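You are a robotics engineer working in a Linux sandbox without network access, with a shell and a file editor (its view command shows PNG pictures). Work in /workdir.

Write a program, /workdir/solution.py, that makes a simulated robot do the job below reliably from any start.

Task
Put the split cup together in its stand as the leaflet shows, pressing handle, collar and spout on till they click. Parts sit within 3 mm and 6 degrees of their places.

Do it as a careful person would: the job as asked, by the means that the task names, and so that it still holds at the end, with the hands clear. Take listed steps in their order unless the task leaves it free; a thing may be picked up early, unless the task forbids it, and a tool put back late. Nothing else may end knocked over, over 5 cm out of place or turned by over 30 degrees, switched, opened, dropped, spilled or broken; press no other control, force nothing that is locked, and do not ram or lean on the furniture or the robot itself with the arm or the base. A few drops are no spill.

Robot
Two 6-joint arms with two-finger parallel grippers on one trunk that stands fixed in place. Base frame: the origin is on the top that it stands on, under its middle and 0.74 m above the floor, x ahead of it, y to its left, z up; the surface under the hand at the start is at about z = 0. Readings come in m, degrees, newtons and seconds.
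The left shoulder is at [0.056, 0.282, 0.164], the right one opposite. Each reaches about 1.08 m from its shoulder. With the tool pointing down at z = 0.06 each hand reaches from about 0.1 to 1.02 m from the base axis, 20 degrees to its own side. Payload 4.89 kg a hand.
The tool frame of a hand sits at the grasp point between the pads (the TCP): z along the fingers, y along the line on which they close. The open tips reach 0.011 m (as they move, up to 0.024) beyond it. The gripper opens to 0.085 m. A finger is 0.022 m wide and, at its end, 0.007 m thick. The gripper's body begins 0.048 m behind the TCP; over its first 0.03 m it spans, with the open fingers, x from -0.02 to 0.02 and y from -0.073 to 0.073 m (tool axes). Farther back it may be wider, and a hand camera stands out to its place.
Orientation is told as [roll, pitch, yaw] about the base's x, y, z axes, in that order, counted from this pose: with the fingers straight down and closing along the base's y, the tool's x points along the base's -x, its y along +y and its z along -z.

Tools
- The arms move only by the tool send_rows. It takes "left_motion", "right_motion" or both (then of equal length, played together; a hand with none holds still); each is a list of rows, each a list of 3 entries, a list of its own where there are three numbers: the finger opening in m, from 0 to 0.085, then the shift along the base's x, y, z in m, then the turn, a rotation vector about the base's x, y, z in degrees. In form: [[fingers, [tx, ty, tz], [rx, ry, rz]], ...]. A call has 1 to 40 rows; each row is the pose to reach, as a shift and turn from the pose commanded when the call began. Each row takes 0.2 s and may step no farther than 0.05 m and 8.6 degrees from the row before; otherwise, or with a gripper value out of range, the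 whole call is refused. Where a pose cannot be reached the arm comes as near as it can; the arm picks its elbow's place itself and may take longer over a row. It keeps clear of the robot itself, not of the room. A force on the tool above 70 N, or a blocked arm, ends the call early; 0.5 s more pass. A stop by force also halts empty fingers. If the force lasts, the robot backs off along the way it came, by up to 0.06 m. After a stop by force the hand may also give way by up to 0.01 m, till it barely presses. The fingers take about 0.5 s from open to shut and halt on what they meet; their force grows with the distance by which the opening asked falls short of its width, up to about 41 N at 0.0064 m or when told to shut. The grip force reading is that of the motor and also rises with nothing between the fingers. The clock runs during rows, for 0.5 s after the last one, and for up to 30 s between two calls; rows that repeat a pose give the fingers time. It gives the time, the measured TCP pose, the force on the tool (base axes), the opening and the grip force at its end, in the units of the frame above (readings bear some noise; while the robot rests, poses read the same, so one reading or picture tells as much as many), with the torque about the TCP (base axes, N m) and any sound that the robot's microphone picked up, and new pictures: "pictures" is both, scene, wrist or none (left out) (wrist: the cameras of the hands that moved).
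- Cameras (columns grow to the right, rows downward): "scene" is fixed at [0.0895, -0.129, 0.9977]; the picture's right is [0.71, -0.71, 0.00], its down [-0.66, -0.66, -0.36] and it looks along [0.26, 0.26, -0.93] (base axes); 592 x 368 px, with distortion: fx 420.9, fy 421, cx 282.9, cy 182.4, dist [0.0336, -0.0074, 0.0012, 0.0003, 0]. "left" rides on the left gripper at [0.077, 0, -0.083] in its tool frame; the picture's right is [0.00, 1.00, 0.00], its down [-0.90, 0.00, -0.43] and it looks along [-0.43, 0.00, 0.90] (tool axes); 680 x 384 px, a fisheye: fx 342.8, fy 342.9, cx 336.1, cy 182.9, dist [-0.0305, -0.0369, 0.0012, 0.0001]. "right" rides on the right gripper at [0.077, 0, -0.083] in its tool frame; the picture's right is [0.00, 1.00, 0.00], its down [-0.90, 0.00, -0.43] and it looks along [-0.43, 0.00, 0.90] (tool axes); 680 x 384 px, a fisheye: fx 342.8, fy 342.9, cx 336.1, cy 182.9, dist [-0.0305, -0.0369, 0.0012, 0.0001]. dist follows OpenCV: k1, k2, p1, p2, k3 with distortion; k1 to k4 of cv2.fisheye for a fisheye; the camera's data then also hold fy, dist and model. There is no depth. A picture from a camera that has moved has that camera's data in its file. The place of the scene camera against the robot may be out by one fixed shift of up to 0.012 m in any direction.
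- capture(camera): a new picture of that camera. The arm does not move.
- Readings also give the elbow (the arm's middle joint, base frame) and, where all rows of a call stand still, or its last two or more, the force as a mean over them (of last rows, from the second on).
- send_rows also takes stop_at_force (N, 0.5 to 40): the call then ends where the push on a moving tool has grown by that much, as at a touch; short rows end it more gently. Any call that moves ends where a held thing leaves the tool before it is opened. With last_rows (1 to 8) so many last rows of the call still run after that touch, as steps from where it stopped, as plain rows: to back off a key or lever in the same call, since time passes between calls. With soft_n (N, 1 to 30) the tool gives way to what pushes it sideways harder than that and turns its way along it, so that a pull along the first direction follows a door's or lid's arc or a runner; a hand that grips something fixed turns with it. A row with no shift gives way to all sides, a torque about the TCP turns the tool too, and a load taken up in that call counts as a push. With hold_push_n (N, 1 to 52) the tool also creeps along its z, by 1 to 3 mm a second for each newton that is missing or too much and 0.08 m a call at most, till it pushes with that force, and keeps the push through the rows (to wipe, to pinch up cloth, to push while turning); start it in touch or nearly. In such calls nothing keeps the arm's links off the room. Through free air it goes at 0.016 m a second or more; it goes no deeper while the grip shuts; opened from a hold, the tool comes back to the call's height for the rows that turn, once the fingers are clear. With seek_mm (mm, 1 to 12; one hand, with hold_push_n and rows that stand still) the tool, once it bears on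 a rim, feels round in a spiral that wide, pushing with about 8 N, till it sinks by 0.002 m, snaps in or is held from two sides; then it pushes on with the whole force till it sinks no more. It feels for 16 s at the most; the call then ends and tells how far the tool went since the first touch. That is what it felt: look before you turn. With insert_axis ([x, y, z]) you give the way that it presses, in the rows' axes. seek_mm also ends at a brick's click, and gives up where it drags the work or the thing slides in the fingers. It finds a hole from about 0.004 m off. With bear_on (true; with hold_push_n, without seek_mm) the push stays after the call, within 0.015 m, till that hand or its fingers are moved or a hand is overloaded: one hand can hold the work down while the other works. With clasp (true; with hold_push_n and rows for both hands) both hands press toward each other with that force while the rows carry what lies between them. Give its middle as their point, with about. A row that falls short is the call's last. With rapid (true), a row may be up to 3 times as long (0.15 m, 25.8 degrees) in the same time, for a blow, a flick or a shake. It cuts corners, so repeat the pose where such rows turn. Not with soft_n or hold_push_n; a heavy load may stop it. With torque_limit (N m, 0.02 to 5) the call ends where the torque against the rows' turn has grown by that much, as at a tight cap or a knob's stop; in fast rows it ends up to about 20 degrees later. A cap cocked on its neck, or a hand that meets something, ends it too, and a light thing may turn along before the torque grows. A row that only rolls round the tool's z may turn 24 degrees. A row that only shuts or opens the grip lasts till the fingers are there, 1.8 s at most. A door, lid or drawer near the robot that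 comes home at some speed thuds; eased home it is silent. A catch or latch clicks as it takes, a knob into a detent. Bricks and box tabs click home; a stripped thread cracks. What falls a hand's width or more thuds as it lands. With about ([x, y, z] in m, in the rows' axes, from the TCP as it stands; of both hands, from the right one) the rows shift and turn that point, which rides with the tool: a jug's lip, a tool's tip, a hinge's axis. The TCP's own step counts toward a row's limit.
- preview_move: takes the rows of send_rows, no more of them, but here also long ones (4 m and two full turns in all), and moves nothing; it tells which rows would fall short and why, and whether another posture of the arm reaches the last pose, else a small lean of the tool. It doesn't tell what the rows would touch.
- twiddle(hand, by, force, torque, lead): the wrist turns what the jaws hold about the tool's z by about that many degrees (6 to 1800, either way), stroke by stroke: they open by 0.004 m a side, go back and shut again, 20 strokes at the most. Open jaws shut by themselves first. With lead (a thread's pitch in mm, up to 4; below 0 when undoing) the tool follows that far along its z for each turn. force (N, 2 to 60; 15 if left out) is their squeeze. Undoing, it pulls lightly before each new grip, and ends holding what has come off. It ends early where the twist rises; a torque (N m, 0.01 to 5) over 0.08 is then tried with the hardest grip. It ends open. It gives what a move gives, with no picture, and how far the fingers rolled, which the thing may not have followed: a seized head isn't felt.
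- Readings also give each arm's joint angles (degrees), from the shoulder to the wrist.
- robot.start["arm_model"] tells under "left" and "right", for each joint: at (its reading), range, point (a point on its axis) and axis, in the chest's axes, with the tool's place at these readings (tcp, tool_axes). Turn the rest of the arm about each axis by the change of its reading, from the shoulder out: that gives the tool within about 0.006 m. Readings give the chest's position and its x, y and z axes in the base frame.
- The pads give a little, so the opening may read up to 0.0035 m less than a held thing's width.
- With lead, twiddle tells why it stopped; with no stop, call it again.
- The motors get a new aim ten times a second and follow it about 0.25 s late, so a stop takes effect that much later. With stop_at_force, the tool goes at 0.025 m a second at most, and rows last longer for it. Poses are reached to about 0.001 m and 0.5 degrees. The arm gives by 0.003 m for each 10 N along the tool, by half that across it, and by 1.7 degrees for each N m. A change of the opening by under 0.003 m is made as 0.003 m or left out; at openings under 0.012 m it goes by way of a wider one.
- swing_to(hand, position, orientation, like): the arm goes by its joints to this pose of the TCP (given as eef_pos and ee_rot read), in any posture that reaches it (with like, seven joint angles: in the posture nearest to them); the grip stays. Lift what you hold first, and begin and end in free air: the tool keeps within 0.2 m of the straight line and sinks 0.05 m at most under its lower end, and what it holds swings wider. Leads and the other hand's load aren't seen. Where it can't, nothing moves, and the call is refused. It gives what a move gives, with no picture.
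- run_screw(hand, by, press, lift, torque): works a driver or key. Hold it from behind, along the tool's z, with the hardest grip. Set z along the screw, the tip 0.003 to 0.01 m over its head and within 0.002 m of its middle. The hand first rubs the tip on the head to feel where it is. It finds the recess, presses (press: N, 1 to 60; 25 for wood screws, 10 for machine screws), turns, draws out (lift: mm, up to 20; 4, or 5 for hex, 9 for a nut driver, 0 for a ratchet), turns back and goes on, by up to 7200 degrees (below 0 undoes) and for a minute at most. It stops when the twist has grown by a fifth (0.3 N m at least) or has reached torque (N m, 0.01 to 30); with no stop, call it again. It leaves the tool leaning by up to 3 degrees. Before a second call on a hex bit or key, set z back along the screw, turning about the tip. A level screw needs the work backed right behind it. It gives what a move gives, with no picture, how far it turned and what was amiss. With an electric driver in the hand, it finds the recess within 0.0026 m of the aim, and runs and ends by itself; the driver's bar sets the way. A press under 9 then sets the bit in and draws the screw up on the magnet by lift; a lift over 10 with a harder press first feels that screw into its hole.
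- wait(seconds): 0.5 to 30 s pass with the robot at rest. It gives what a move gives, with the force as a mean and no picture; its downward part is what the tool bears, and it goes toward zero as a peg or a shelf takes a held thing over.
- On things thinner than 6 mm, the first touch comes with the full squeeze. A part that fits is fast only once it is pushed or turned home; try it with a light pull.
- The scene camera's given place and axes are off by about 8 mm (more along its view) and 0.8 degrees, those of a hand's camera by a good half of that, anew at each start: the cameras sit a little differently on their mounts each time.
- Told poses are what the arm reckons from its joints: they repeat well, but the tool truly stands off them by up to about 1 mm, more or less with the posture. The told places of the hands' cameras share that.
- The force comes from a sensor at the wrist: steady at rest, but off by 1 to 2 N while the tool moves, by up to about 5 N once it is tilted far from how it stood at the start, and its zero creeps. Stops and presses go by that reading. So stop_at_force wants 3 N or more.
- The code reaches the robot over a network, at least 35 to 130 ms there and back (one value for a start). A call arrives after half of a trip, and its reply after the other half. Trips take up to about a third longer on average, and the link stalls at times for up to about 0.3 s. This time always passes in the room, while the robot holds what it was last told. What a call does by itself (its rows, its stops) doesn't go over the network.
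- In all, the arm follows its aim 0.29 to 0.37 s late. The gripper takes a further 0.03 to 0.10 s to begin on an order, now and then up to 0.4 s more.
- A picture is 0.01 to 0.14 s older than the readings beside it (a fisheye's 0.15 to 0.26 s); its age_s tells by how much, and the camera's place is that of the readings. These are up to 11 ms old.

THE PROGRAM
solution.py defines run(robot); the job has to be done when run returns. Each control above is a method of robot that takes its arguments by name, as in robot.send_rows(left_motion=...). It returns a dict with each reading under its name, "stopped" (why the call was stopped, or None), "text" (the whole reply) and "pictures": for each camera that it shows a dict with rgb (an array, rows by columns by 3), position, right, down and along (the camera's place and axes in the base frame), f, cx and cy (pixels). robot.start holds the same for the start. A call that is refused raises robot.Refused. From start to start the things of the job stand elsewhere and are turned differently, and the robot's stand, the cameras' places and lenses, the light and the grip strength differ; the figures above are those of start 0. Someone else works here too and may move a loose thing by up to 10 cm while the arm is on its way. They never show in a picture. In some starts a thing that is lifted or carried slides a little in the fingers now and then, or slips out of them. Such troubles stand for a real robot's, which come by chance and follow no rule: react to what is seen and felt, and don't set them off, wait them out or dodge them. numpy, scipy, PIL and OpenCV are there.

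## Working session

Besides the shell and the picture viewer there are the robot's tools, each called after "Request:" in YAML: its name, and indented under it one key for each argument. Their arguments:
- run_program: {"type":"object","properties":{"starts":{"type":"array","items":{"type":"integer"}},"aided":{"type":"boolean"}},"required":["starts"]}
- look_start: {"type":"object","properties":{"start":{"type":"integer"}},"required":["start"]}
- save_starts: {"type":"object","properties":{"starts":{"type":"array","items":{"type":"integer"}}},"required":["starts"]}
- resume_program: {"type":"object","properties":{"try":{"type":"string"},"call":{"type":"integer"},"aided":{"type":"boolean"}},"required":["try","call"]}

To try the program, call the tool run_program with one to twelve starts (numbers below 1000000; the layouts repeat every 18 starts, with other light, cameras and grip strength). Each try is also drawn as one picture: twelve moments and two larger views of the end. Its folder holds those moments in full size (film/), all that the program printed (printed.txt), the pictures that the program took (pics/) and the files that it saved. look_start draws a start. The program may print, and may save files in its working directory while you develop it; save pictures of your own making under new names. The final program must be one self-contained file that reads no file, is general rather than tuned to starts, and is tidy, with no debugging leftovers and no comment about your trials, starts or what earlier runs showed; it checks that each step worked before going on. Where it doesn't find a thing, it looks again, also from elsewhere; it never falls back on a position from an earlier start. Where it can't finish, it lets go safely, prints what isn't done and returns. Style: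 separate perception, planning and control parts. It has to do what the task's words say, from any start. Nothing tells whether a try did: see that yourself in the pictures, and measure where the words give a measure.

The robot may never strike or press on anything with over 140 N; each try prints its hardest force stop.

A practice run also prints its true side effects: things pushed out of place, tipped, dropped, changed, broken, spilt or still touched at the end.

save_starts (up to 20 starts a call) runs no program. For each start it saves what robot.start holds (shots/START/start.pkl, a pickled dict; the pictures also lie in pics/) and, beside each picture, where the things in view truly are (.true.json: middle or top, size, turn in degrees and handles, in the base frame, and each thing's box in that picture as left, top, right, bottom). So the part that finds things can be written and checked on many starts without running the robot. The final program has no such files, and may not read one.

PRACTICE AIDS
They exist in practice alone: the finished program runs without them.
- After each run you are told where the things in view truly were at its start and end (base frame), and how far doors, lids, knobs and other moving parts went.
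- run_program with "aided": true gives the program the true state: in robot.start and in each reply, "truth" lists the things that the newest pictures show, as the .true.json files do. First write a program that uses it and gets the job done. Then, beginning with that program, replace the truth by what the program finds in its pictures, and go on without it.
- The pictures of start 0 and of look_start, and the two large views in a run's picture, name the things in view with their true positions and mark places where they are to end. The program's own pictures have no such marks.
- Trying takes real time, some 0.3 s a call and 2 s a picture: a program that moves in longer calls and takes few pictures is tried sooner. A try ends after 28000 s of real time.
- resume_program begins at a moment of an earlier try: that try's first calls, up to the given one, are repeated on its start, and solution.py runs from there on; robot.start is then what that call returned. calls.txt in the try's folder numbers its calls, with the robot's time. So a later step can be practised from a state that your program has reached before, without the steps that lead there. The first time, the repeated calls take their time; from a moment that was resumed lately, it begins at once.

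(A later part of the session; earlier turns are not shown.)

```bash
cd /workdir; for n in 40 41 47; do grep -B2 -A1 "blocked" runs/014_start$n/log.txt | cut -c1-230 | head -8; tail -n 4 runs/014_start$n/calls.txt | cut -c1-250; done; grep -B3 -A1 "blocked" runs/014_start42/log.txt | cut -c1-230 | head -8
```

```text
  #21 t=41.1 r n=16 g=85 d=[-47.   52.1  -3.5] r=74  -> [242.9  38.3 218.4] F [-0.2, -0.2, -0.4] gap 85.0/0.1 
  #24 t=47.4 r n=22 g=85 d=[-11.7 -76.1 -45.2] r=118  -> [231.4 -37.8 171.4] F [-0.2, 0.2, -0.2] gap 85.0/0.0 the right forearm leant on something, up to 50 N | hardest press of base, trunk or arm so far: 48 N
  #25 t=49.2 r n=3 g=85 d=[-0.8 -1.   0. ] r=3  -> [230.8 -26.5 169.7] F [-0.5, 0.0, -1.0] gap 85.0/0.1 the right forearm leant on something, up to 76 N | hardest press of base, trunk or arm so far: 74 N | stops so far: 1 | stoppe
MISHAP stopped in row 3 (right hand): the arm was blocked (forearm on something outside); the commanded pose is now the measured one
  #26 t=50.9 l n=5 g=85 d=[ 0.  -0.1  0.1] r=0  -> [419.8 285.9 269.7] F [-0.6, -0.4, -0.3] gap 85.0/0.1 hardest press of base, trunk or arm so far: 74 N | stops so far: 1
24 47.4 s send_rows
25 49.2 s send_rows
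26 50.9 s send_rows
27 54.6 s send_rows
  #18 t=35.9 r n=19 g=85 d=[-54.5 201.7 -92.3] r=92  -> [288.6 -18.1 219.9] F [0.0, -0.1, 0.1] gap 85.3/0.1 
  #21 t=41.0 r n=16 g=85 d=[-46.8  51.1  -3.6] r=74  -> [241.9  33.  216.5] F [-0.1, -1.4, 0.9] gap 85.3/0.2 
  #24 t=47.8 r n=22 g=85 d=[-11.4 -74.7 -45.1] r=119  -> [231.6 -29.2 167.7] F [0.7, -0.6, -1.0] gap 85.3/0.1 the right forearm leant on something, up to 74 N | hardest press of base, trunk or arm so far: 71 N | stops so far: 1 | 
MISHAP stopped in row 22 (right hand): the arm was blocked (forearm on something outside); the commanded pose is now the measured one
  #25 t=49.5 l n=5 g=85 d=[ 0.1 -0.2  0. ] r=0  -> [419.8 286.1 269.9] F [-0.1, -0.1, -0.3] gap 85.3/0.0 hardest press of base, trunk or arm so far: 71 N | stops so far: 1
23 42.1 s capture
24 47.8 s send_rows
25 49.5 s send_rows
26 53.1 s send_rows
  #18 t=37.0 r n=19 g=85 d=[-52.9 202.7 -90.3] r=92  -> [290.3 -17.1 221.8] F [0.5, 0.3, 0.9] gap 85.2/0.1 
  #21 t=42.1 r n=16 g=85 d=[-46.7  51.1  -3.5] r=74  -> [244.   34.8 218.4] F [0.7, 0.9, 2.1] gap 85.2/0.0 
  #24 t=48.3 r n=22 g=85 d=[-11.6 -74.7 -45.1] r=118  -> [232.  -40.7 169.6] F [-0.4, 0.0, -0.1] gap 85.2/0.0 the right forearm leant on something, up to 77 N | hardest press of base, trunk or arm so far: 74 N | stops so far: 1 | 
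MISHAP stopped in row 22 (right hand): the arm was blocked; the commanded pose is now the measured one
  #25 t=50.1 l n=5 g=85 d=[ 0.2 -0.1 -0. ] r=0  -> [419.4 286.  269.9] F [0.1, 0.8, -0.1] gap 85.2/0.0 the right forearm leant on something, up to 13 N | hardest press of base, trunk or arm so far: 74 N | stops so far: 1
23 43.2 s capture
24 48.3 s send_rows
25 50.1 s send_rows
26 53.6 s send_rows
FIND v[68, 69] 0.1s missing ['medium divider'] {}
FIND v[68, 69] 0.1s missing ['medium divider'] {'tumbled': True}
  #284 t=556.4 r n=11 g=85 d=[-217.5  -46.2   93. ] r=36  -> [ 177.8 -171.2  265.3] F [0.6, -0.6, -0.3] gap 85.1/0.0 
  #287 t=560.8 r n=24 g=85 d=[-10.4  84.4 -93.2] r=95  -> [ 205.1 -139.2  295. ] F [0.5, -0.9, 0.5] gap 85.1/0.1 the right forearm leant on something, up to 25 N | stops so far: 1 | stopped in row 13 (right hand): the arm was bloc
MISHAP stopped in row 13 (right hand): the arm was blocked; the commanded pose is now the measured one
  #288 t=566.3 l n=23 g=85 d=[ 248.4 -183.    91.9] r=117  -> [354.4  29.9 271.5] F [0.0, 0.4, 0.1] gap 85.1/0.1 the right forearm leant on something, up to 18 N | stops so far: 1
--
FIND v[87, 88] 0.1s missing ['medium divider'] {'tumbled': True}
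```

View /workdir/runs/014_start41/film.png

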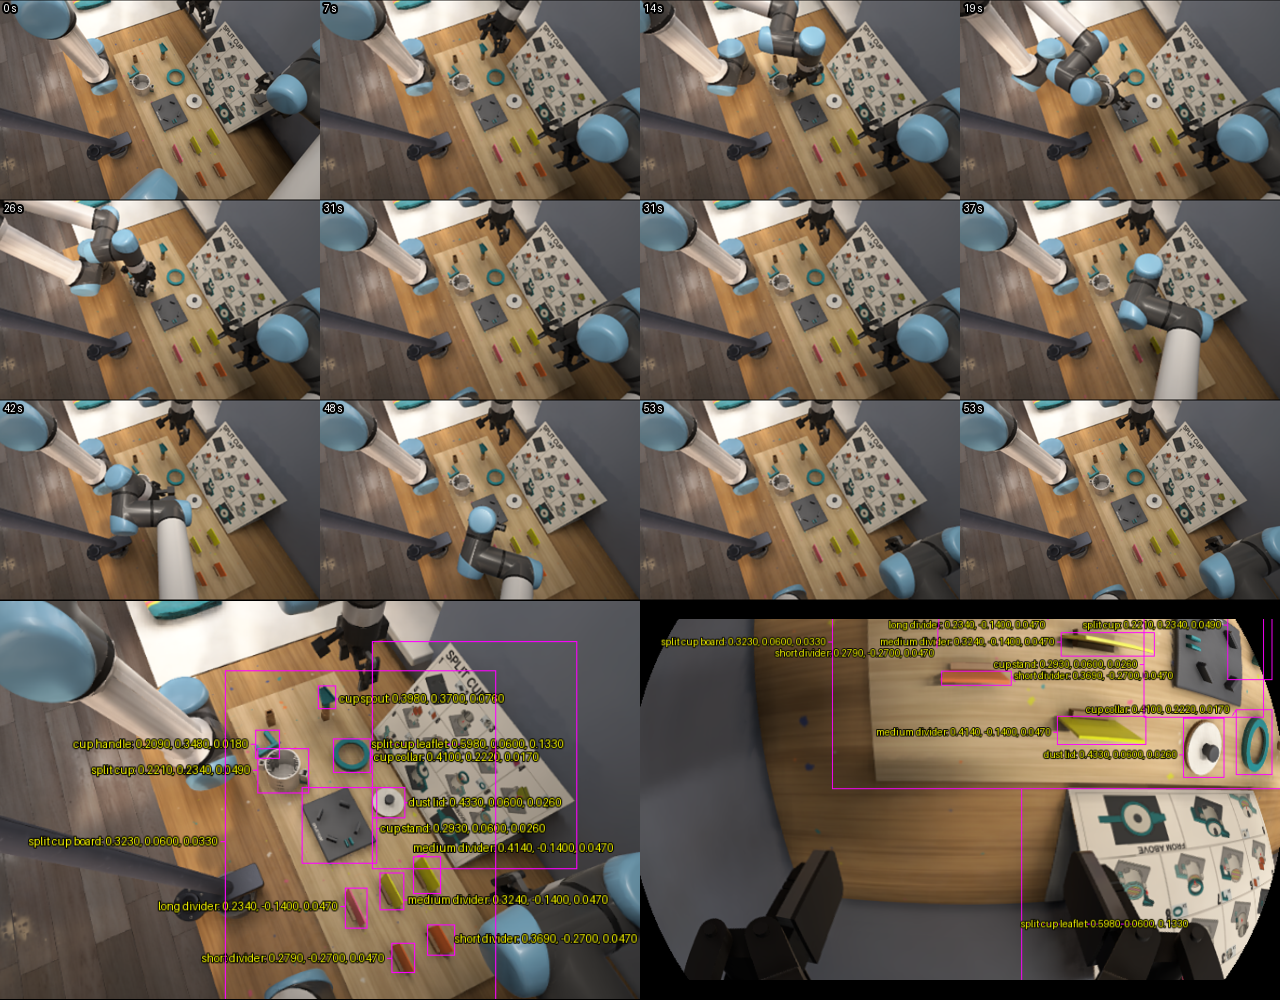

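```bash
cd /workdir && wc -l src/*.py && ls runs | tail -20
```

```text
  226 src/00_head.py
  125 src/10_shapes.py
  289 src/20_vision.py
  184 src/30_search.py
  105 src/40_scene.py
   92 src/50_arm.py
  128 src/55_grasps.py
  241 src/60_planner.py
  129 src/70_control.py
  366 src/80_job.py
 1885 total
006_start0
007_start0
008_start0
009_start0
010_start0
011_start0
012_start0
013_start0
014_start37
014_start38
014_start39
014_start40
014_start41
014_start42
014_start43
014_start44
014_start45
014_start46
014_start47
014_start48
```

```bash
cd /workdir && cat src/00_head.py src/10_shapes.py src/20_vision.py
```

```text
import contextlib
import functools
import itertools
from collections import Counter, defaultdict
from dataclasses import dataclass, replace

import cv2
import numpy as np
from scipy.linalg import block_diag
from scipy.spatial import ConvexHull
from scipy.spatial.distance import cdist
from scipy.spatial.transform import Rotation

MM = 1e-3
DEG = np.pi / 180
X, Y, Z = np.eye(3)


# ======================================================================================
# Geometry: poses are 4 x 4 matrices, lengths are in m and angles in degrees
# ======================================================================================

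def unit(v):
    v = np.asarray(v, float)
    return v / np.maximum(np.linalg.norm(v, axis=-1, keepdims=True), 1e-12)


def pose_of(position=(0, 0, 0), axes=None):
    pose = np.eye(4)
    pose[:3, 3] = position
    if axes is not None:
        pose[:3, :3] = axes
    return pose


def shift(x=0.0, y=0.0, z=0.0):
    return pose_of((x, y, z))


def turn(axis, angle):
    return pose_of(axes=Rotation.from_rotvec(unit(axis) * angle * DEG).as_matrix())


def inverse(pose):
    return pose_of(-pose[:3, :3].T @ pose[:3, 3], pose[:3, :3].T)


def carry(pose, points):
    return np.asarray(points, float) @ pose[:3, :3].T + pose[:3, 3]


def moved(pose, by):
    """The pose shifted in base axes."""
    return pose_of(by) @ pose


def twist_pose(twist):
    return pose_of(twist[3:], Rotation.from_rotvec(twist[:3]).as_matrix())


def pose_twist(pose):
    return np.r_[Rotation.from_matrix(pose[:3, :3]).as_rotvec(), pose[:3, 3]]


def apart(a, b):
    """Distance and angle between two poses."""
    twist = pose_twist(inverse(a) @ b)
    return np.linalg.norm(twist[3:]), np.linalg.norm(twist[:3]) / DEG


def angle_between(a, b):
    return np.arccos(np.clip(unit(a) @ unit(b), -1, 1)) / DEG


def heading(v):
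    return np.arctan2(v[1], v[0]) / DEG


def wrap(angle):
    return (angle + 180) % 360 - 180


def between(a, b, part):
    """The pose that lies this part of the way from a to b."""
    spin = Rotation.from_matrix(b[:3, :3] @ a[:3, :3].T).as_rotvec()
    return pose_of(a[:3, 3] + part * (b[:3, 3] - a[:3, 3]),
                   Rotation.from_rotvec(spin * part).as_matrix() @ a[:3, :3])


def box(x0, x1, y0, y1, z0, z1):
    """Corners of a box given in mm."""
    return np.array(list(itertools.product((x0, x1), (y0, y1), (z0, z1)))) * MM


def rounded_box(x0, x1, y0, y1, z0, z1, radius):
    core = box(x0 + radius, x1 - radius, y0 + radius, y1 - radius, z0 + radius, z1 - radius)
    sides = np.sign(core - core.mean(0))
    arc = [np.roll([np.cos(a), np.sin(a), 0], k) for k in range(3) for a in np.arange(3) * np.pi / 6]
    return (core[:, None] + sides[:, None] * np.array(arc) * radius * MM).reshape(-1, 3)


def drum(radius, z0, z1, sides=48):
    """Corners of an upright cylinder given in mm."""
    a = np.arange(sides) * 2 * np.pi / sides
    radius = radius * 2 / (1 + np.cos(np.pi / sides))
    return np.array([[radius * np.cos(t), radius * np.sin(t), z] for z in (z0, z1) for t in a]) * MM


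class Hull:
    """A convex solid, with points sampled along its edges."""

    def __init__(self, corners, spacing=2.5 * MM):
        self.corners = corners
        planes = ConvexHull(corners).equations
        on = np.abs(corners @ planes[:, :3].T + planes[:, 3]) < 1e-7
        on, first = np.unique(on, axis=1, return_index=True)
        self.normals, self.offsets = planes[first, :3], planes[first, 3]
        i, j = np.nonzero(np.triu(on.astype(int) @ on.T >= 2, 1))
        spans = corners[j] - corners[i]
        counts = (np.linalg.norm(spans, axis=1) / spacing + 0.27).astype(int)
        edge = np.repeat(np.arange(len(i)), counts)
        rank = np.arange(len(edge)) - (np.cumsum(counts) - counts)[edge]
        self.points = corners[i][edge] + spans[edge] * ((rank + 1) / (counts[edge] + 1))[:, None]
        self.tangents = unit(spans)[edge]
        self.faces = self.normals[np.argsort(~(on[i] & on[j]), axis=1)[:, :2]][edge]
        self.sharp = np.sum(self.faces[:, 0] * self.faces[:, 1], 1) < 0.8

    def span(self, eye, rays):
        """Where rays enter and leave the solid, and through which faces."""
        slope = rays @ self.normals.T
        slope[np.abs(slope) < 1e-9] = 1e-9
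        t = -(self.normals @ eye + self.offsets) / slope
        enter, leave = np.where(slope < 0, t, -np.inf), np.where(slope > 0, t, np.inf)
        return enter.max(1), leave.min(1), self.normals[enter.argmax(1)], self.normals[leave.argmin(1)]

    def distance(self, points):
        """About how far points lie outside; below zero inside."""
        nearest, first = points, None
        for _ in range(3):
            beyond = nearest @ self.normals.T + self.offsets
            face, most = beyond.argmax(1), beyond.max(1)
            nearest = nearest - np.maximum(most, 0)[:, None] * self.normals[face]
            first = most if first is None else first
        return np.where(first > 0, np.linalg.norm(points - nearest, axis=1), first)


class Solid:
    """A convex solid of one colour, less a convex hollow. Only traced solids are fitted to pictures."""

    def __init__(self, corners, colour, hollow=None, traced=True):
        self.hull, self.colour, self.traced = Hull(corners), colour, traced
        self.hollow = None if hollow is None else Hull(hollow)
        self.middle = corners.mean(0)
        self.reach = np.linalg.norm(corners - self.middle, axis=1).max()
        self.low, self.high = corners.min(0), corners.max(0)
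        if hollow is not None:
            outer, inner = (np.column_stack([h.normals, h.offsets]) for h in (self.hull, self.hollow))
            self.walls = inner[np.abs(inner[:, None] - outer).max(2).min(1) > 1e-6]

    def distance(self, points):
        distance = self.hull.distance(points)
        if self.hollow is None:
            return distance
        return np.maximum(distance, -(points @ self.walls[:, :3].T + self.walls[:, 3]).max(1))

    def cast(self, eye, rays):
        """Depth and surface normal where rays first meet the solid."""
        enter, leave, face, _ = self.hull.span(eye, rays)
        if self.hollow is not None:
            opens, closes, _, wall = self.hollow.span(eye, rays)
            inside = (opens < enter + 1e-6) & (closes > enter)
            enter = np.where(inside, closes, enter)
            face[inside] = -wall[inside]
        return np.where((enter < leave - 1e-6) & (enter > 0), enter, np.inf), face


class Shape:
    """A rigid part made of solids; the first gives it its colour."""

    def __init__(self, *solids):
        self.solids = solids
        self.corners = np.vstack([s.hull.corners for s in solids])
        self.low, self.high = self.corners.min(0), self.corners.max(0)
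        self.middle, self.colour = (self.low + self.high) / 2, solids[0].colour
        self.radius = np.linalg.norm(self.corners - self.middle, axis=1).max()
        self.balls = np.array([s.middle for s in solids]), np.array([s.reach for s in solids])
        hulls = [h for s in solids if s.traced for h in (s.hull, s.hollow) if h is not None]
        self.points, self.tangents, self.faces, self.sharp = (
            np.concatenate([getattr(h, key) for h in hulls]) if hulls else None
            for key in ("points", "tangents", "faces", "sharp"))

    def skin(self):
        """Points spread over the edges, at most one in each 3 mm cell."""
        points = np.vstack([self.corners, *[h.points for s in self.solids for h in (s.hull, s.hollow) if h is not None]])
        return points[np.unique(np.round(points / (3 * MM)), axis=0, return_index=True)[1]]

    def flesh(self):
        """Points spread through the traced solids, more of them in the larger ones."""
        random, points = np.random.default_rng(0), []
        for solid in (s for s in self.solids if s.traced):
            inner = random.uniform(solid.low, solid.high, (2000, 3))
            points.append(inner[solid.distance(inner) < -0.9 * MM][:int(solid.reach / (0.5 * MM))])
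        return random.permutation(np.vstack(points))

    def edges_from(self, eye):
        """Indices of the edge points that can show as a crease or an outline from there."""
        facing = np.einsum("nfk,nk->nf", self.faces, self.points - eye) < 0
        return np.flatnonzero(self.sharp | (facing[:, 0] != facing[:, 1]))

    def solids_along(self, eye, rays):
        """The solids that some rays may meet, each with the indices of those rays."""
        offsets = self.balls[0] - eye
        near = (np.sum(offsets ** 2, 1) - self.balls[1] ** 2)[:, None] < (offsets @ rays.T) ** 2
        return [(self.solids[k], np.flatnonzero(near[k])) for k in np.flatnonzero(near.any(1))]

    def clearance(self, points, radii, horizon):
        """The least distance from balls at these points, if it is under the horizon."""
        near = np.maximum(self.low - points, points - self.high).max(1) < radii + horizon
        points, radii, least = points[near], radii[near], horizon
        for solid in self.solids if len(points) else ():
            near = np.maximum(solid.low - points, points - solid.high).max(1) < radii + least
            if near.any():
                least = min(least, (solid.distance(points[near]) - radii[near]).min())
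        return least


# ======================================================================================
# The kit and the gripper. Each part's frame has z up as it is when assembled; the x of
# stand and cup points to the handle. Numbers are in mm.
# ======================================================================================

def spun(corners, angle):
    return carry(turn(Z, angle), corners)


def trough(back, tip, floor):
    """The spout's tapered, rising channel, by its half widths and its floor's height at the back."""
    return np.array([[x, side * half, z + rise] for x, half, rise in ((14.5, back, 0), (-33.4, tip, 4.1))
                     for side in (-1, 1) for z in (floor, 65.5)]) * MM


def ribs():
    return [Solid(spun(box(inner, np.sqrt(41.5 ** 2 - y ** 2), y - 1, y + 1, 3, 77), angle), "white", traced=False)
            for groove, inner in ((0, 33.5), (13, 30.5), (-13, 30.5), (26, 22), (-26, 22))
            for y in (groove - 3.1, groove + 3.1) for angle in (0, 180)]


def divider(length, colour):
    return Shape(Solid(box(-length / 2, length / 2, -1.5, 1.5, 0, 75), colour))


SHAPES = {
    "stand": Shape(
        Solid(rounded_box(-80, 80, -65, 65, -14, 0, 4), "grey"),
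        *[Solid(spun(box(44, 52, -13, 13, 0, 20), a), "grey", traced=False) for a in (45, 135, 225, 315)],
        *[Solid(box(48, 66, y - 2.5, y + 2.5, 0, 14), "teal") for y in (-6, 6)]),
    "cup": Shape(
        Solid(drum(43.2, 0, 80), "white", drum(40, 3, 80)),
        Solid(box(48, 64, -10, 10, 32, 60), "white", box(50.3, 61.9, -8, 8, 35, 60)),
        Solid(box(-64, -48, -8, 8, 32, 60), "white", box(-61.9, -50.3, -6, 6, 35, 60)),
        *[Solid(spun(box(42, 48, -4, 4, 32, 60), a), "white", traced=False) for a in (0, 180)],
        Solid(box(43, 63, -3, 3, 0.5, 32), "teal"),
        *ribs()),
    "long divider": divider(78, "pink"),
    "medium divider": divider(73, "lime"),
    "short divider": divider(56, "orange"),
    "handle": Shape(
        Solid(rounded_box(-11, 52, -9, 9, 24, 34, 2.2), "teal"),
        Solid(rounded_box(37.2, 51.7, -8.6, 8.6, -21.7, 26, 3.5), "teal"),
        Solid(box(-4.6, 4.6, -6.4, 6.4, 0.3, 24), "teal")),
    "collar": Shape(
        Solid(drum(47.9, 8, 16), "teal", drum(34.6, 8, 16)),
        Solid(drum(47.9, 0, 8), "teal", drum(45, 0, 8))),
    "spout": Shape(
        Solid(trough(19, 9, 52.5), "teal", trough(16, 6, 55.5)),
        Solid(box(-7, 7, -7.7, 7.7, 24, 52), "teal"),
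        Solid(box(-4.5, 4.5, -4.5, 4.5, 0, 24), "teal")),
    "lid": Shape(
        Solid(drum(39.1, 7, 10), "white"),
        Solid(drum(34, 0, 7), "white", traced=False),
        Solid(drum(8.8, 10, 24.4, 20), "grey"),
        Solid(drum(11.7, 24.4, 31.5, 24), "grey")),
}

BOARD_THICKNESS, STAND_HEIGHT = 9 * MM, 14 * MM
RACKS = ((200, -59), (200, 31), (200, 121), (330, -14), (330, 76))

# The board with its holders, in the frame of the stand that is fixed on it.
SHAPES["board"] = Shape(
    Solid(box(-440, 440, -140, 200, -23, -14), "wood", traced=False),
    *[Solid(box(x - 16, x + 16, y - 7, y + 7, -14, 6), "wood", box(x - 16, x + 16, y - 2.2, y + 2.2, -14, 6), False)
      for x, y in RACKS],
    Solid(box(-309, -291, 96, 114, -14, 42), "wood", box(-305.5, -294.5, 99.5, 110.5, 18, 42), False),
    Solid(box(-330, -310, -61, -39, -14, 42), "wood", traced=False),
    Solid(drum(38, -14, -6, 24) + [0, 140 * MM, 0], "wood", drum(35, -14, -6, 24) + [0, 140 * MM, 0], False))

# What bounds the working space round the board: the table, the leaflet and two walls.
SHAPES["room"] = Shape(*[Solid(corners, "room", traced=False) for corners in (
    box(-900, 900, -600, 600, -60, -23),
    np.array([[x, y, z] for x in (-300, 300) for y, z in ((198, -23), (335, 252), (430, 252), (430, -23))]) * MM,
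    box(-900, 900, 425, 500, -23, 1200),
    box(630, 700, -400, 500, -23, 1200))])


def resting(kind, down, period=360, level=BOARD_THICKNESS):
    """The part's pose at rest with this direction of its own downward, and the turn after which it looks the same."""
    pose = pose_of(axes=Rotation.align_vectors([-Z], [unit(down)])[0].as_matrix())
    return shift(z=level - carry(pose, SHAPES[kind].corners)[:, 2].min()) @ pose, period


RESTS = {
    "stand": [resting("stand", -Z)],
    "cup": [resting("cup", -Z)],
    **{kind: [resting(kind, -Z, 180), resting(kind, Y, 180)]
       for kind in ("long divider", "medium divider", "short divider")},
    "handle": [resting("handle", Y), resting("handle", -Y)],
    "collar": [resting("collar", -Z, 1)],
    "spout": [resting("spout", -Z, level=41 * MM)],
    "lid": [resting("lid", -Z, 1)],
}


def fingertip(gap):
    """How far the tips reach beyond the TCP at this opening."""
    return np.sqrt(0.0575 ** 2 - (gap / 2 - 0.0057) ** 2) - 0.033


@functools.lru_cache(maxsize=None)
def gripper_at(millimetres):
    h, tip = millimetres / 2, fingertip(millimetres * MM) / MM
    swing = np.arctan2(37, 44) - np.arcsin((h - 5.7) / 57.5) - 0.12
    crank_y, crank_z = 30.6 + 31.7 * np.cos(swing), -83.5 + 31.7 * np.sin(swing)
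    links = (
        [(11, h, tip), (11, h + 7.5, tip), (11, h + 7.5, tip - 38), (11, h, tip - 38)],
        [(7.5, h + 7, tip - 5), (7.5, h + 13, tip - 6), (13.5, h + 31, tip - 45), (13.5, h + 28, tip - 55),
         (13.5, h + 2, tip - 49), (13.5, h + 2, tip - 39)],
        [(19.5, h + 2, tip - 43), (19.5, h + 8, tip - 38.5), (19.5, h + 13, tip - 45), (19.5, 19, -82), (19.5, 7, -80)],
        [(14, h + 19, tip - 52), (14, h + 31, tip - 46), (14, crank_y + 7, crank_z + 2), (14, crank_y + 3, crank_z - 7),
         (14, 30, -90), (14, crank_y - 6, crank_z)])
    pieces = [np.array(link) * MM * [1, side, 1] for link in links for side in (-1, 1)]
    pieces = [np.vstack([piece, piece * [-1, 1, 1]]) for piece in pieces]
    pieces += [box(-15, 15, -25, 25, -105, -48), box(-15, 15, -43, 43, -105, -70), drum(38, -160, -103, 12),
               box(-57, -30, -18, 18, -121, -82), box(62, 99, -14, 14, -116, -81), box(36, 66, -6, 6, -127, -103)]
    return Shape(*[Solid(corners, "black", traced=False) for corners in pieces])


def gripper_shape(gap):
    """The gripper with its camera, in its tool frame."""
    return gripper_at(int(np.clip(round(gap / MM), 0, 85)))


# ======================================================================================
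# Perception, part 1: pictures, and fitting the parts' edges to them
# ======================================================================================

WOOD = np.exp([0.15, 0.0, -0.28])
NEUTRAL = ("white", "grey")


def ramp(value, low, high):
    return np.clip((value - low) / (high - low), 0, 1)


def likeness(rgb, colour):
    """How well white-balanced pixels match a colour of the kit, from 0 to 1."""
    r, g, b = np.moveaxis(np.log(np.maximum(rgb, 0) + 6), -1, 0)
    red, blue = r - g, b - g
    if colour == "teal":
        return ramp(-red, 0.10, 0.28) * ramp(blue, -0.40, -0.22) * ramp(-blue, -0.36, -0.24)
    if colour == "pink":
        return ramp(red, 0.25, 0.45) * ramp(blue + 0.35 * red, -0.05, 0.12)
    if colour == "lime":
        return ramp(-blue - 2.2 * np.abs(red), 0.2, 0.45)
    if colour == "orange":
        return ramp(red, 0.35, 0.5) * ramp(-blue, 0.18, 0.3)
    if colour not in NEUTRAL:
        return np.ones_like(red)
    neutral = ramp(blue - red, -0.36, -0.20) * ramp(red, -0.30, -0.16) * ramp(-red, -0.35, -0.2)
    if colour == "white":
        return neutral * ramp(g, np.log(45), np.log(75))
    return neutral * ramp(-g, -np.log(210), -np.log(170))


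class Unknown:
    """A pose under estimation, with a prior; it is fixed while it has no spread."""

    def __init__(self, pose=None):
        self.pose = np.eye(4) if pose is None else pose.copy()
        self.prior = self.stiffness = None
        self.doubt = np.zeros(6)

    def expect(self, spread, frame=None, prior=None):
        """Sets the prior, by default the present pose. The spread is in degrees and mm, about the frame or its own axes."""
        self.prior, self.stiffness = (self.pose if prior is None else prior).copy(), None
        if spread is not None:
            local = np.eye(4) if frame is None else inverse(frame) @ self.pose
            axes = local[:3, :3]
            adjoint = np.block([[axes, np.zeros((3, 3))], [np.cross(local[:3, 3], axes.T).T, axes]])
            scaled = adjoint / (np.asarray(spread, float) * np.repeat([DEG, MM], 3))[:, None]
            self.stiffness = scaled.T @ scaled
        return self


class Body(Unknown):
    """A shape in the base frame or, while a hand holds it, in that hand's tool frame."""

    def __init__(self, kind, pose, hand=None, shape=None):
        super().__init__(pose)
        self.kind, self.hand, self.shape = kind, hand, shape or SHAPES[kind]
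        self.support = self.evidence = 0.0
        self.views, self.seat = [], None

    @property
    def middle(self):
        return carry(self.pose, self.shape.middle)

    def seen_in(self, view):
        return self.pose if self.hand is None else view.tools[self.hand] @ self.pose

    def expect_resting(self, tilt, yaw, across, height, prior=None):
        return self.expect((tilt, tilt, yaw, across, across, height), pose_of(self.middle), prior)


class Camera(Unknown):
    """A hand's camera: its pose in the tool frame, its lens and its colour cast."""

    def __init__(self, picture, hand, tool):
        u, _, vt = np.linalg.svd(np.column_stack([picture[k] for k in ("right", "down", "along")]))
        super().__init__(inverse(tool) @ pose_of(picture["position"], u @ vt))
        self.hand, self.gain = hand, np.ones(3)
        self.focal = np.array([picture["f"], picture["fy"]])
        self.centre = np.array([picture["cx"], picture["cy"]])
        self.dist = np.asarray(picture["dist"], float)
        self.size = np.array(np.shape(picture["rgb"])[1::-1])

    def balance(self, rgb):
        """Sets the colour gains from a picture that mostly shows the wooden board."""
        logs = np.log(rgb[rgb.min(2) > 50] + 6.0)
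        self.gain = WOOD / np.exp(np.median(logs - logs[:, 1:2], axis=0))

    def bend(self, theta):
        return theta * np.polyval(np.r_[self.dist[::-1], 1], theta ** 2)

    def pixels(self, points):
        off = np.maximum(np.hypot(points[..., 0], points[..., 1]), 1e-9)
        bent = self.bend(np.minimum(np.arctan2(off, points[..., 2]), 1.25))
        return self.centre + self.focal * points[..., :2] * (bent / off)[..., None]

    def rays(self, pixels):
        flat = (np.asarray(pixels, float) - self.centre) / self.focal
        bent = np.maximum(np.linalg.norm(flat, axis=-1), 1e-9)
        table = np.linspace(0, 1.25, 400)
        theta = np.interp(bent, self.bend(table), table)
        return np.concatenate([flat * (np.sin(theta) / bent)[..., None], np.cos(theta)[..., None]], -1)


def cast(eye, rays, placed):
    """Depth, normal, colour and index of what the rays meet first among pairs of shape and pose."""
    depth, normal = np.full(len(rays), 9.0), np.zeros((len(rays), 3))
    colour, owner = np.full(len(rays), "", "U6"), np.full(len(rays), -1)
    for index, (shape, pose) in enumerate(placed):
        local_eye, local_rays = carry(inverse(pose), eye), rays @ pose[:3, :3]
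        for solid, near in shape.solids_along(local_eye, local_rays):
            d, n = solid.cast(local_eye, local_rays[near])
            first = d < depth[near]
            hit = near[first]
            depth[hit], normal[hit], colour[hit], owner[hit] = d[first], n[first] @ pose[:3, :3].T, solid.colour, index
    return depth, normal, colour, owner


class View:
    """A hand camera's picture, with where both grippers were. The sway is the error in that arm's told pose."""

    def __init__(self, camera, rgb, tools, gaps):
        self.camera, self.tools, self.sway = camera, tools, Unknown()
        self.rgb = (rgb * camera.gain).astype(np.float32)
        bright = (cv2.blur(self.rgb.max(2), (5, 5)) > 6).astype(np.uint8)
        self.lit = cv2.erode(bright, np.ones((7, 7), np.uint8), borderValue=0)
        self.grippers = [Body("gripper", np.eye(4), hand, gripper_shape(gaps[hand])) for hand in tools]

    @property
    def pose(self):
        return self.tools[self.camera.hand] @ self.camera.pose @ self.sway.pose

    @property
    def eye(self):
        return self.pose[:3, 3]

    def pixels(self, points):
        return self.camera.pixels(carry(inverse(self.pose), points))

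    def rays(self, pixels):
        return self.camera.rays(pixels) @ self.pose[:3, :3].T

    def on_level(self, rays, height):
        return self.eye + rays * ((height - self.eye[2]) / np.minimum(rays[..., 2], -1e-3))[..., None]

    def cast(self, rays, bodies):
        return cast(self.eye, rays, [(body.shape, body.seen_in(self)) for body in bodies])


def sample(image, pixels, smooth=cv2.INTER_LINEAR):
    """The image's values at an array of pixels with two leading axes."""
    pixels = pixels.astype(np.float32)
    return cv2.remap(image, pixels[..., 0], pixels[..., 1], smooth)


@dataclass
class Edges:
    """Edge points of a body that show in a view, and where the picture has them."""
    view: View
    body: Body
    index: np.ndarray
    pixels: np.ndarray
    across: np.ndarray
    colours: np.ndarray
    brighter: np.ndarray
    found: np.ndarray = None
    weight: np.ndarray = None

    def local(self):
        return carry(inverse(self.view.pose) @ self.body.seen_in(self.view), self.body.shape.points[self.index])

    def misfit(self):
        return np.sum((self.view.camera.pixels(self.local()) - self.found) * self.across, 1)

    def confirmed(self):
        return (self.weight > 0.12) & (np.abs(self.misfit()) < 1.1)


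def visible_edges(view, body, bodies):
    """Keeps the edge points that nothing hides and whose two sides differ in colour, slope or depth."""
    pose, eye = body.seen_in(view), view.eye
    index = body.shape.edges_from(carry(inverse(pose), eye))
    points, tangents = carry(pose, body.shape.points[index]), body.shape.tangents[index] @ pose[:3, :3].T
    pixels = view.pixels(points)
    sideways = np.cross(tangents, unit(points - eye))
    keep = (sample(view.lit, pixels[None], cv2.INTER_NEAREST)[0] > 0) & (np.linalg.norm(sideways, axis=1) > 0.15)
    index, points, tangents, pixels, sideways = (a[keep] for a in (index, points, tangents, pixels, unit(sideways)))
    if not len(index):
        return None
    distance = np.linalg.norm(points - eye, axis=1)
    step = sideways * (distance * 0.8 / view.camera.focal[0])[:, None]
    scene = [body] + [b for b in bodies if b is not body]
    depth, normal, colour, owner = (a.reshape(3, len(points), *a.shape[1:]) for a in
                                    view.cast(unit(np.vstack([points - step, points + step, points]) - eye), scene))
    unhidden = depth[2] > distance - 1.2 * MM
    depth, normal, colour, owner = depth[:2], normal[:2], colour[:2], owner[:2]
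    hands = view.cast(unit(np.vstack([points - 3 * step, points + 3 * step]) - eye), view.grippers)[0].reshape(2, -1)
    level = np.abs(depth - distance) < 10 * MM
    differs = (colour[0] != colour[1]) | (np.sum(normal[0] * normal[1], 1) < 0.75) | ~level.all(0)
    keep = (unhidden & differs & ((owner == 0) & level).any(0) & (depth > distance - 10 * MM).all(0)
            & (hands > distance + 10 * MM).all(0))
    if not keep.any():
        return None
    along = unit(view.pixels(points + tangents * 0.1 * MM) - pixels)
    across = along[:, ::-1] * [1, -1]
    across *= np.sign(np.sum(across * (view.pixels(points + step) - pixels), 1))[:, None]
    brighter = np.where(colour[0] == colour[1], normal[1, :, 2] - normal[0, :, 2], 0)
    return Edges(view, body, index[keep], pixels[keep], across[keep], colour[:, keep], brighter[keep])


def search_edges(edges, reach):
    """Looks across each edge point for the step in the picture that suits the colours on its two sides."""
    steps = np.arange(-reach - 3, reach + 3.1, 0.5)
    line = edges.pixels[:, None] + steps[:, None] * edges.across[:, None]
    along = (edges.across[:, ::-1] * [1, -1])[:, None]
    profile = np.mean([sample(edges.view.rgb, line + k * along, cv2.INTER_CUBIC) for k in (-1, 0, 1)], 0)
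    change = profile[:, 8:-4] - profile[:, 4:-8]
    sides, steps = np.stack([profile[:, 2:-10], profile[:, 10:-2]]), steps[6:-6]
    size = np.linalg.norm(change, axis=2)
    contrast = size / (np.linalg.norm(sides.mean(0), axis=2) + 40)
    suits = np.ones_like(size)
    for colour in set(edges.colours.ravel()) - {"", "wood"}:
        match = likeness(sides, colour)
        has = (edges.colours == colour)[..., None]
        suits *= np.where(has, 0.1 + 0.9 * match, 1).prod(0)
        suits *= np.where(has[::-1] & ~has, 1 - (0.4 if colour in NEUTRAL else 0.8) * match, 1).prod(0)
    suits *= np.where(change.sum(2) * edges.brighter[:, None] < -0.5 * size, 0.3, 1)
    peak = np.zeros_like(size, bool)
    peak[:, 1:-1] = (size[:, 1:-1] >= size[:, :-2]) & (size[:, 1:-1] > size[:, 2:])
    quality = peak * suits * contrast / (contrast + 0.12) * ramp(contrast, 0.02, 0.06)
    best = np.clip((quality * np.exp(-0.5 * (steps / reach) ** 2)).argmax(1), 1, len(steps) - 2)
    row = np.arange(len(best))
    low, top, high = size[row, best - 1], size[row, best], size[row, best + 1]
    offset = steps[best] + 0.25 * np.clip((high - low) / np.maximum(2 * top - low - high, 1e-6), -1, 1)
    edges.found = edges.pixels + offset[:, None] * edges.across
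    edges.weight = quality[row, best]
    return edges


def adjust(traces, unknowns, tolerance):
    """One robust Gauss-Newton step on all unknown poses."""
    place = {id(u): slice(6 * k, 6 * k + 6) for k, u in enumerate(unknowns)}
    normal = block_diag(*[u.stiffness for u in unknowns])
    pull = -normal @ np.concatenate([pose_twist(inverse(u.prior) @ u.pose) for u in unknowns])
    for edges in traces:
        view, body, local = edges.view, edges.body, edges.local()
        misfits = np.sum((view.camera.pixels(local + 1e-6 * np.eye(4, 3)[:, None]) - edges.found) * edges.across, 2)
        misfit, slope = misfits[3], (misfits[:3] - misfits[3]).T / 1e-6
        body_slope = slope @ (inverse(view.pose) @ body.seen_in(view))[:3, :3]
        by_camera = -np.hstack([np.cross(local, slope), slope])
        by_body = np.hstack([np.cross(body.shape.points[edges.index], body_slope), body_slope])
        jacobian = np.zeros((len(local), len(pull)))
        for unknown, block in ((body, by_body), (view.camera, by_camera), (view.sway, by_camera)):
            if id(unknown) in place:
                jacobian[:, place[id(unknown)]] = block
        weight = edges.weight / (1 + (misfit / tolerance) ** 2) ** 2 / max(tolerance, 1.0) ** 2
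        normal += jacobian.T @ (jacobian * weight[:, None])
        pull -= jacobian.T @ (weight * misfit)
    covariance = np.linalg.inv(normal)
    step = covariance @ pull
    for unknown in unknowns:
        unknown.pose = unknown.pose @ twist_pose(step[place[id(unknown)]])
        unknown.doubt = np.sqrt(np.diag(covariance))[place[id(unknown)]]


SWAY = (0.06, 0.06, 0.06, 0.4, 0.4, 0.4)
COARSE, FINE, SETTLED = (14, 10, 7, 5, 3, 2, 2), (7, 5, 3, 2, 2), (3, 2, 2)


def fit(views, bodies, others=(), reaches=FINE, loose=()):
    """Fits the bodies, and the loose cameras or sways, to the pictures. The other bodies only hide things.

    Each body is left with its evidence (edge points confirmed) and support (their share of those expected).
    """
    unknowns = [u for u in (*bodies, *loose) if u.stiffness is not None]
    traces = []
    for reach in reaches:
        traces = [visible_edges(view, body, [*bodies, *others]) for view in views for body in bodies]
        traces = [search_edges(edges, reach) for edges in traces if edges is not None]
        for tolerance in (reach, reach / 2, reach / 2.5) if unknowns else ():
            adjust(traces, unknowns, tolerance)
    for body in bodies:
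        confirmed = [edges.confirmed() for edges in traces if edges.body is body]
        body.evidence = sum(c.sum() for c in confirmed)
        body.support = body.evidence / max(sum(len(c) for c in confirmed), 1)
    return traces
```

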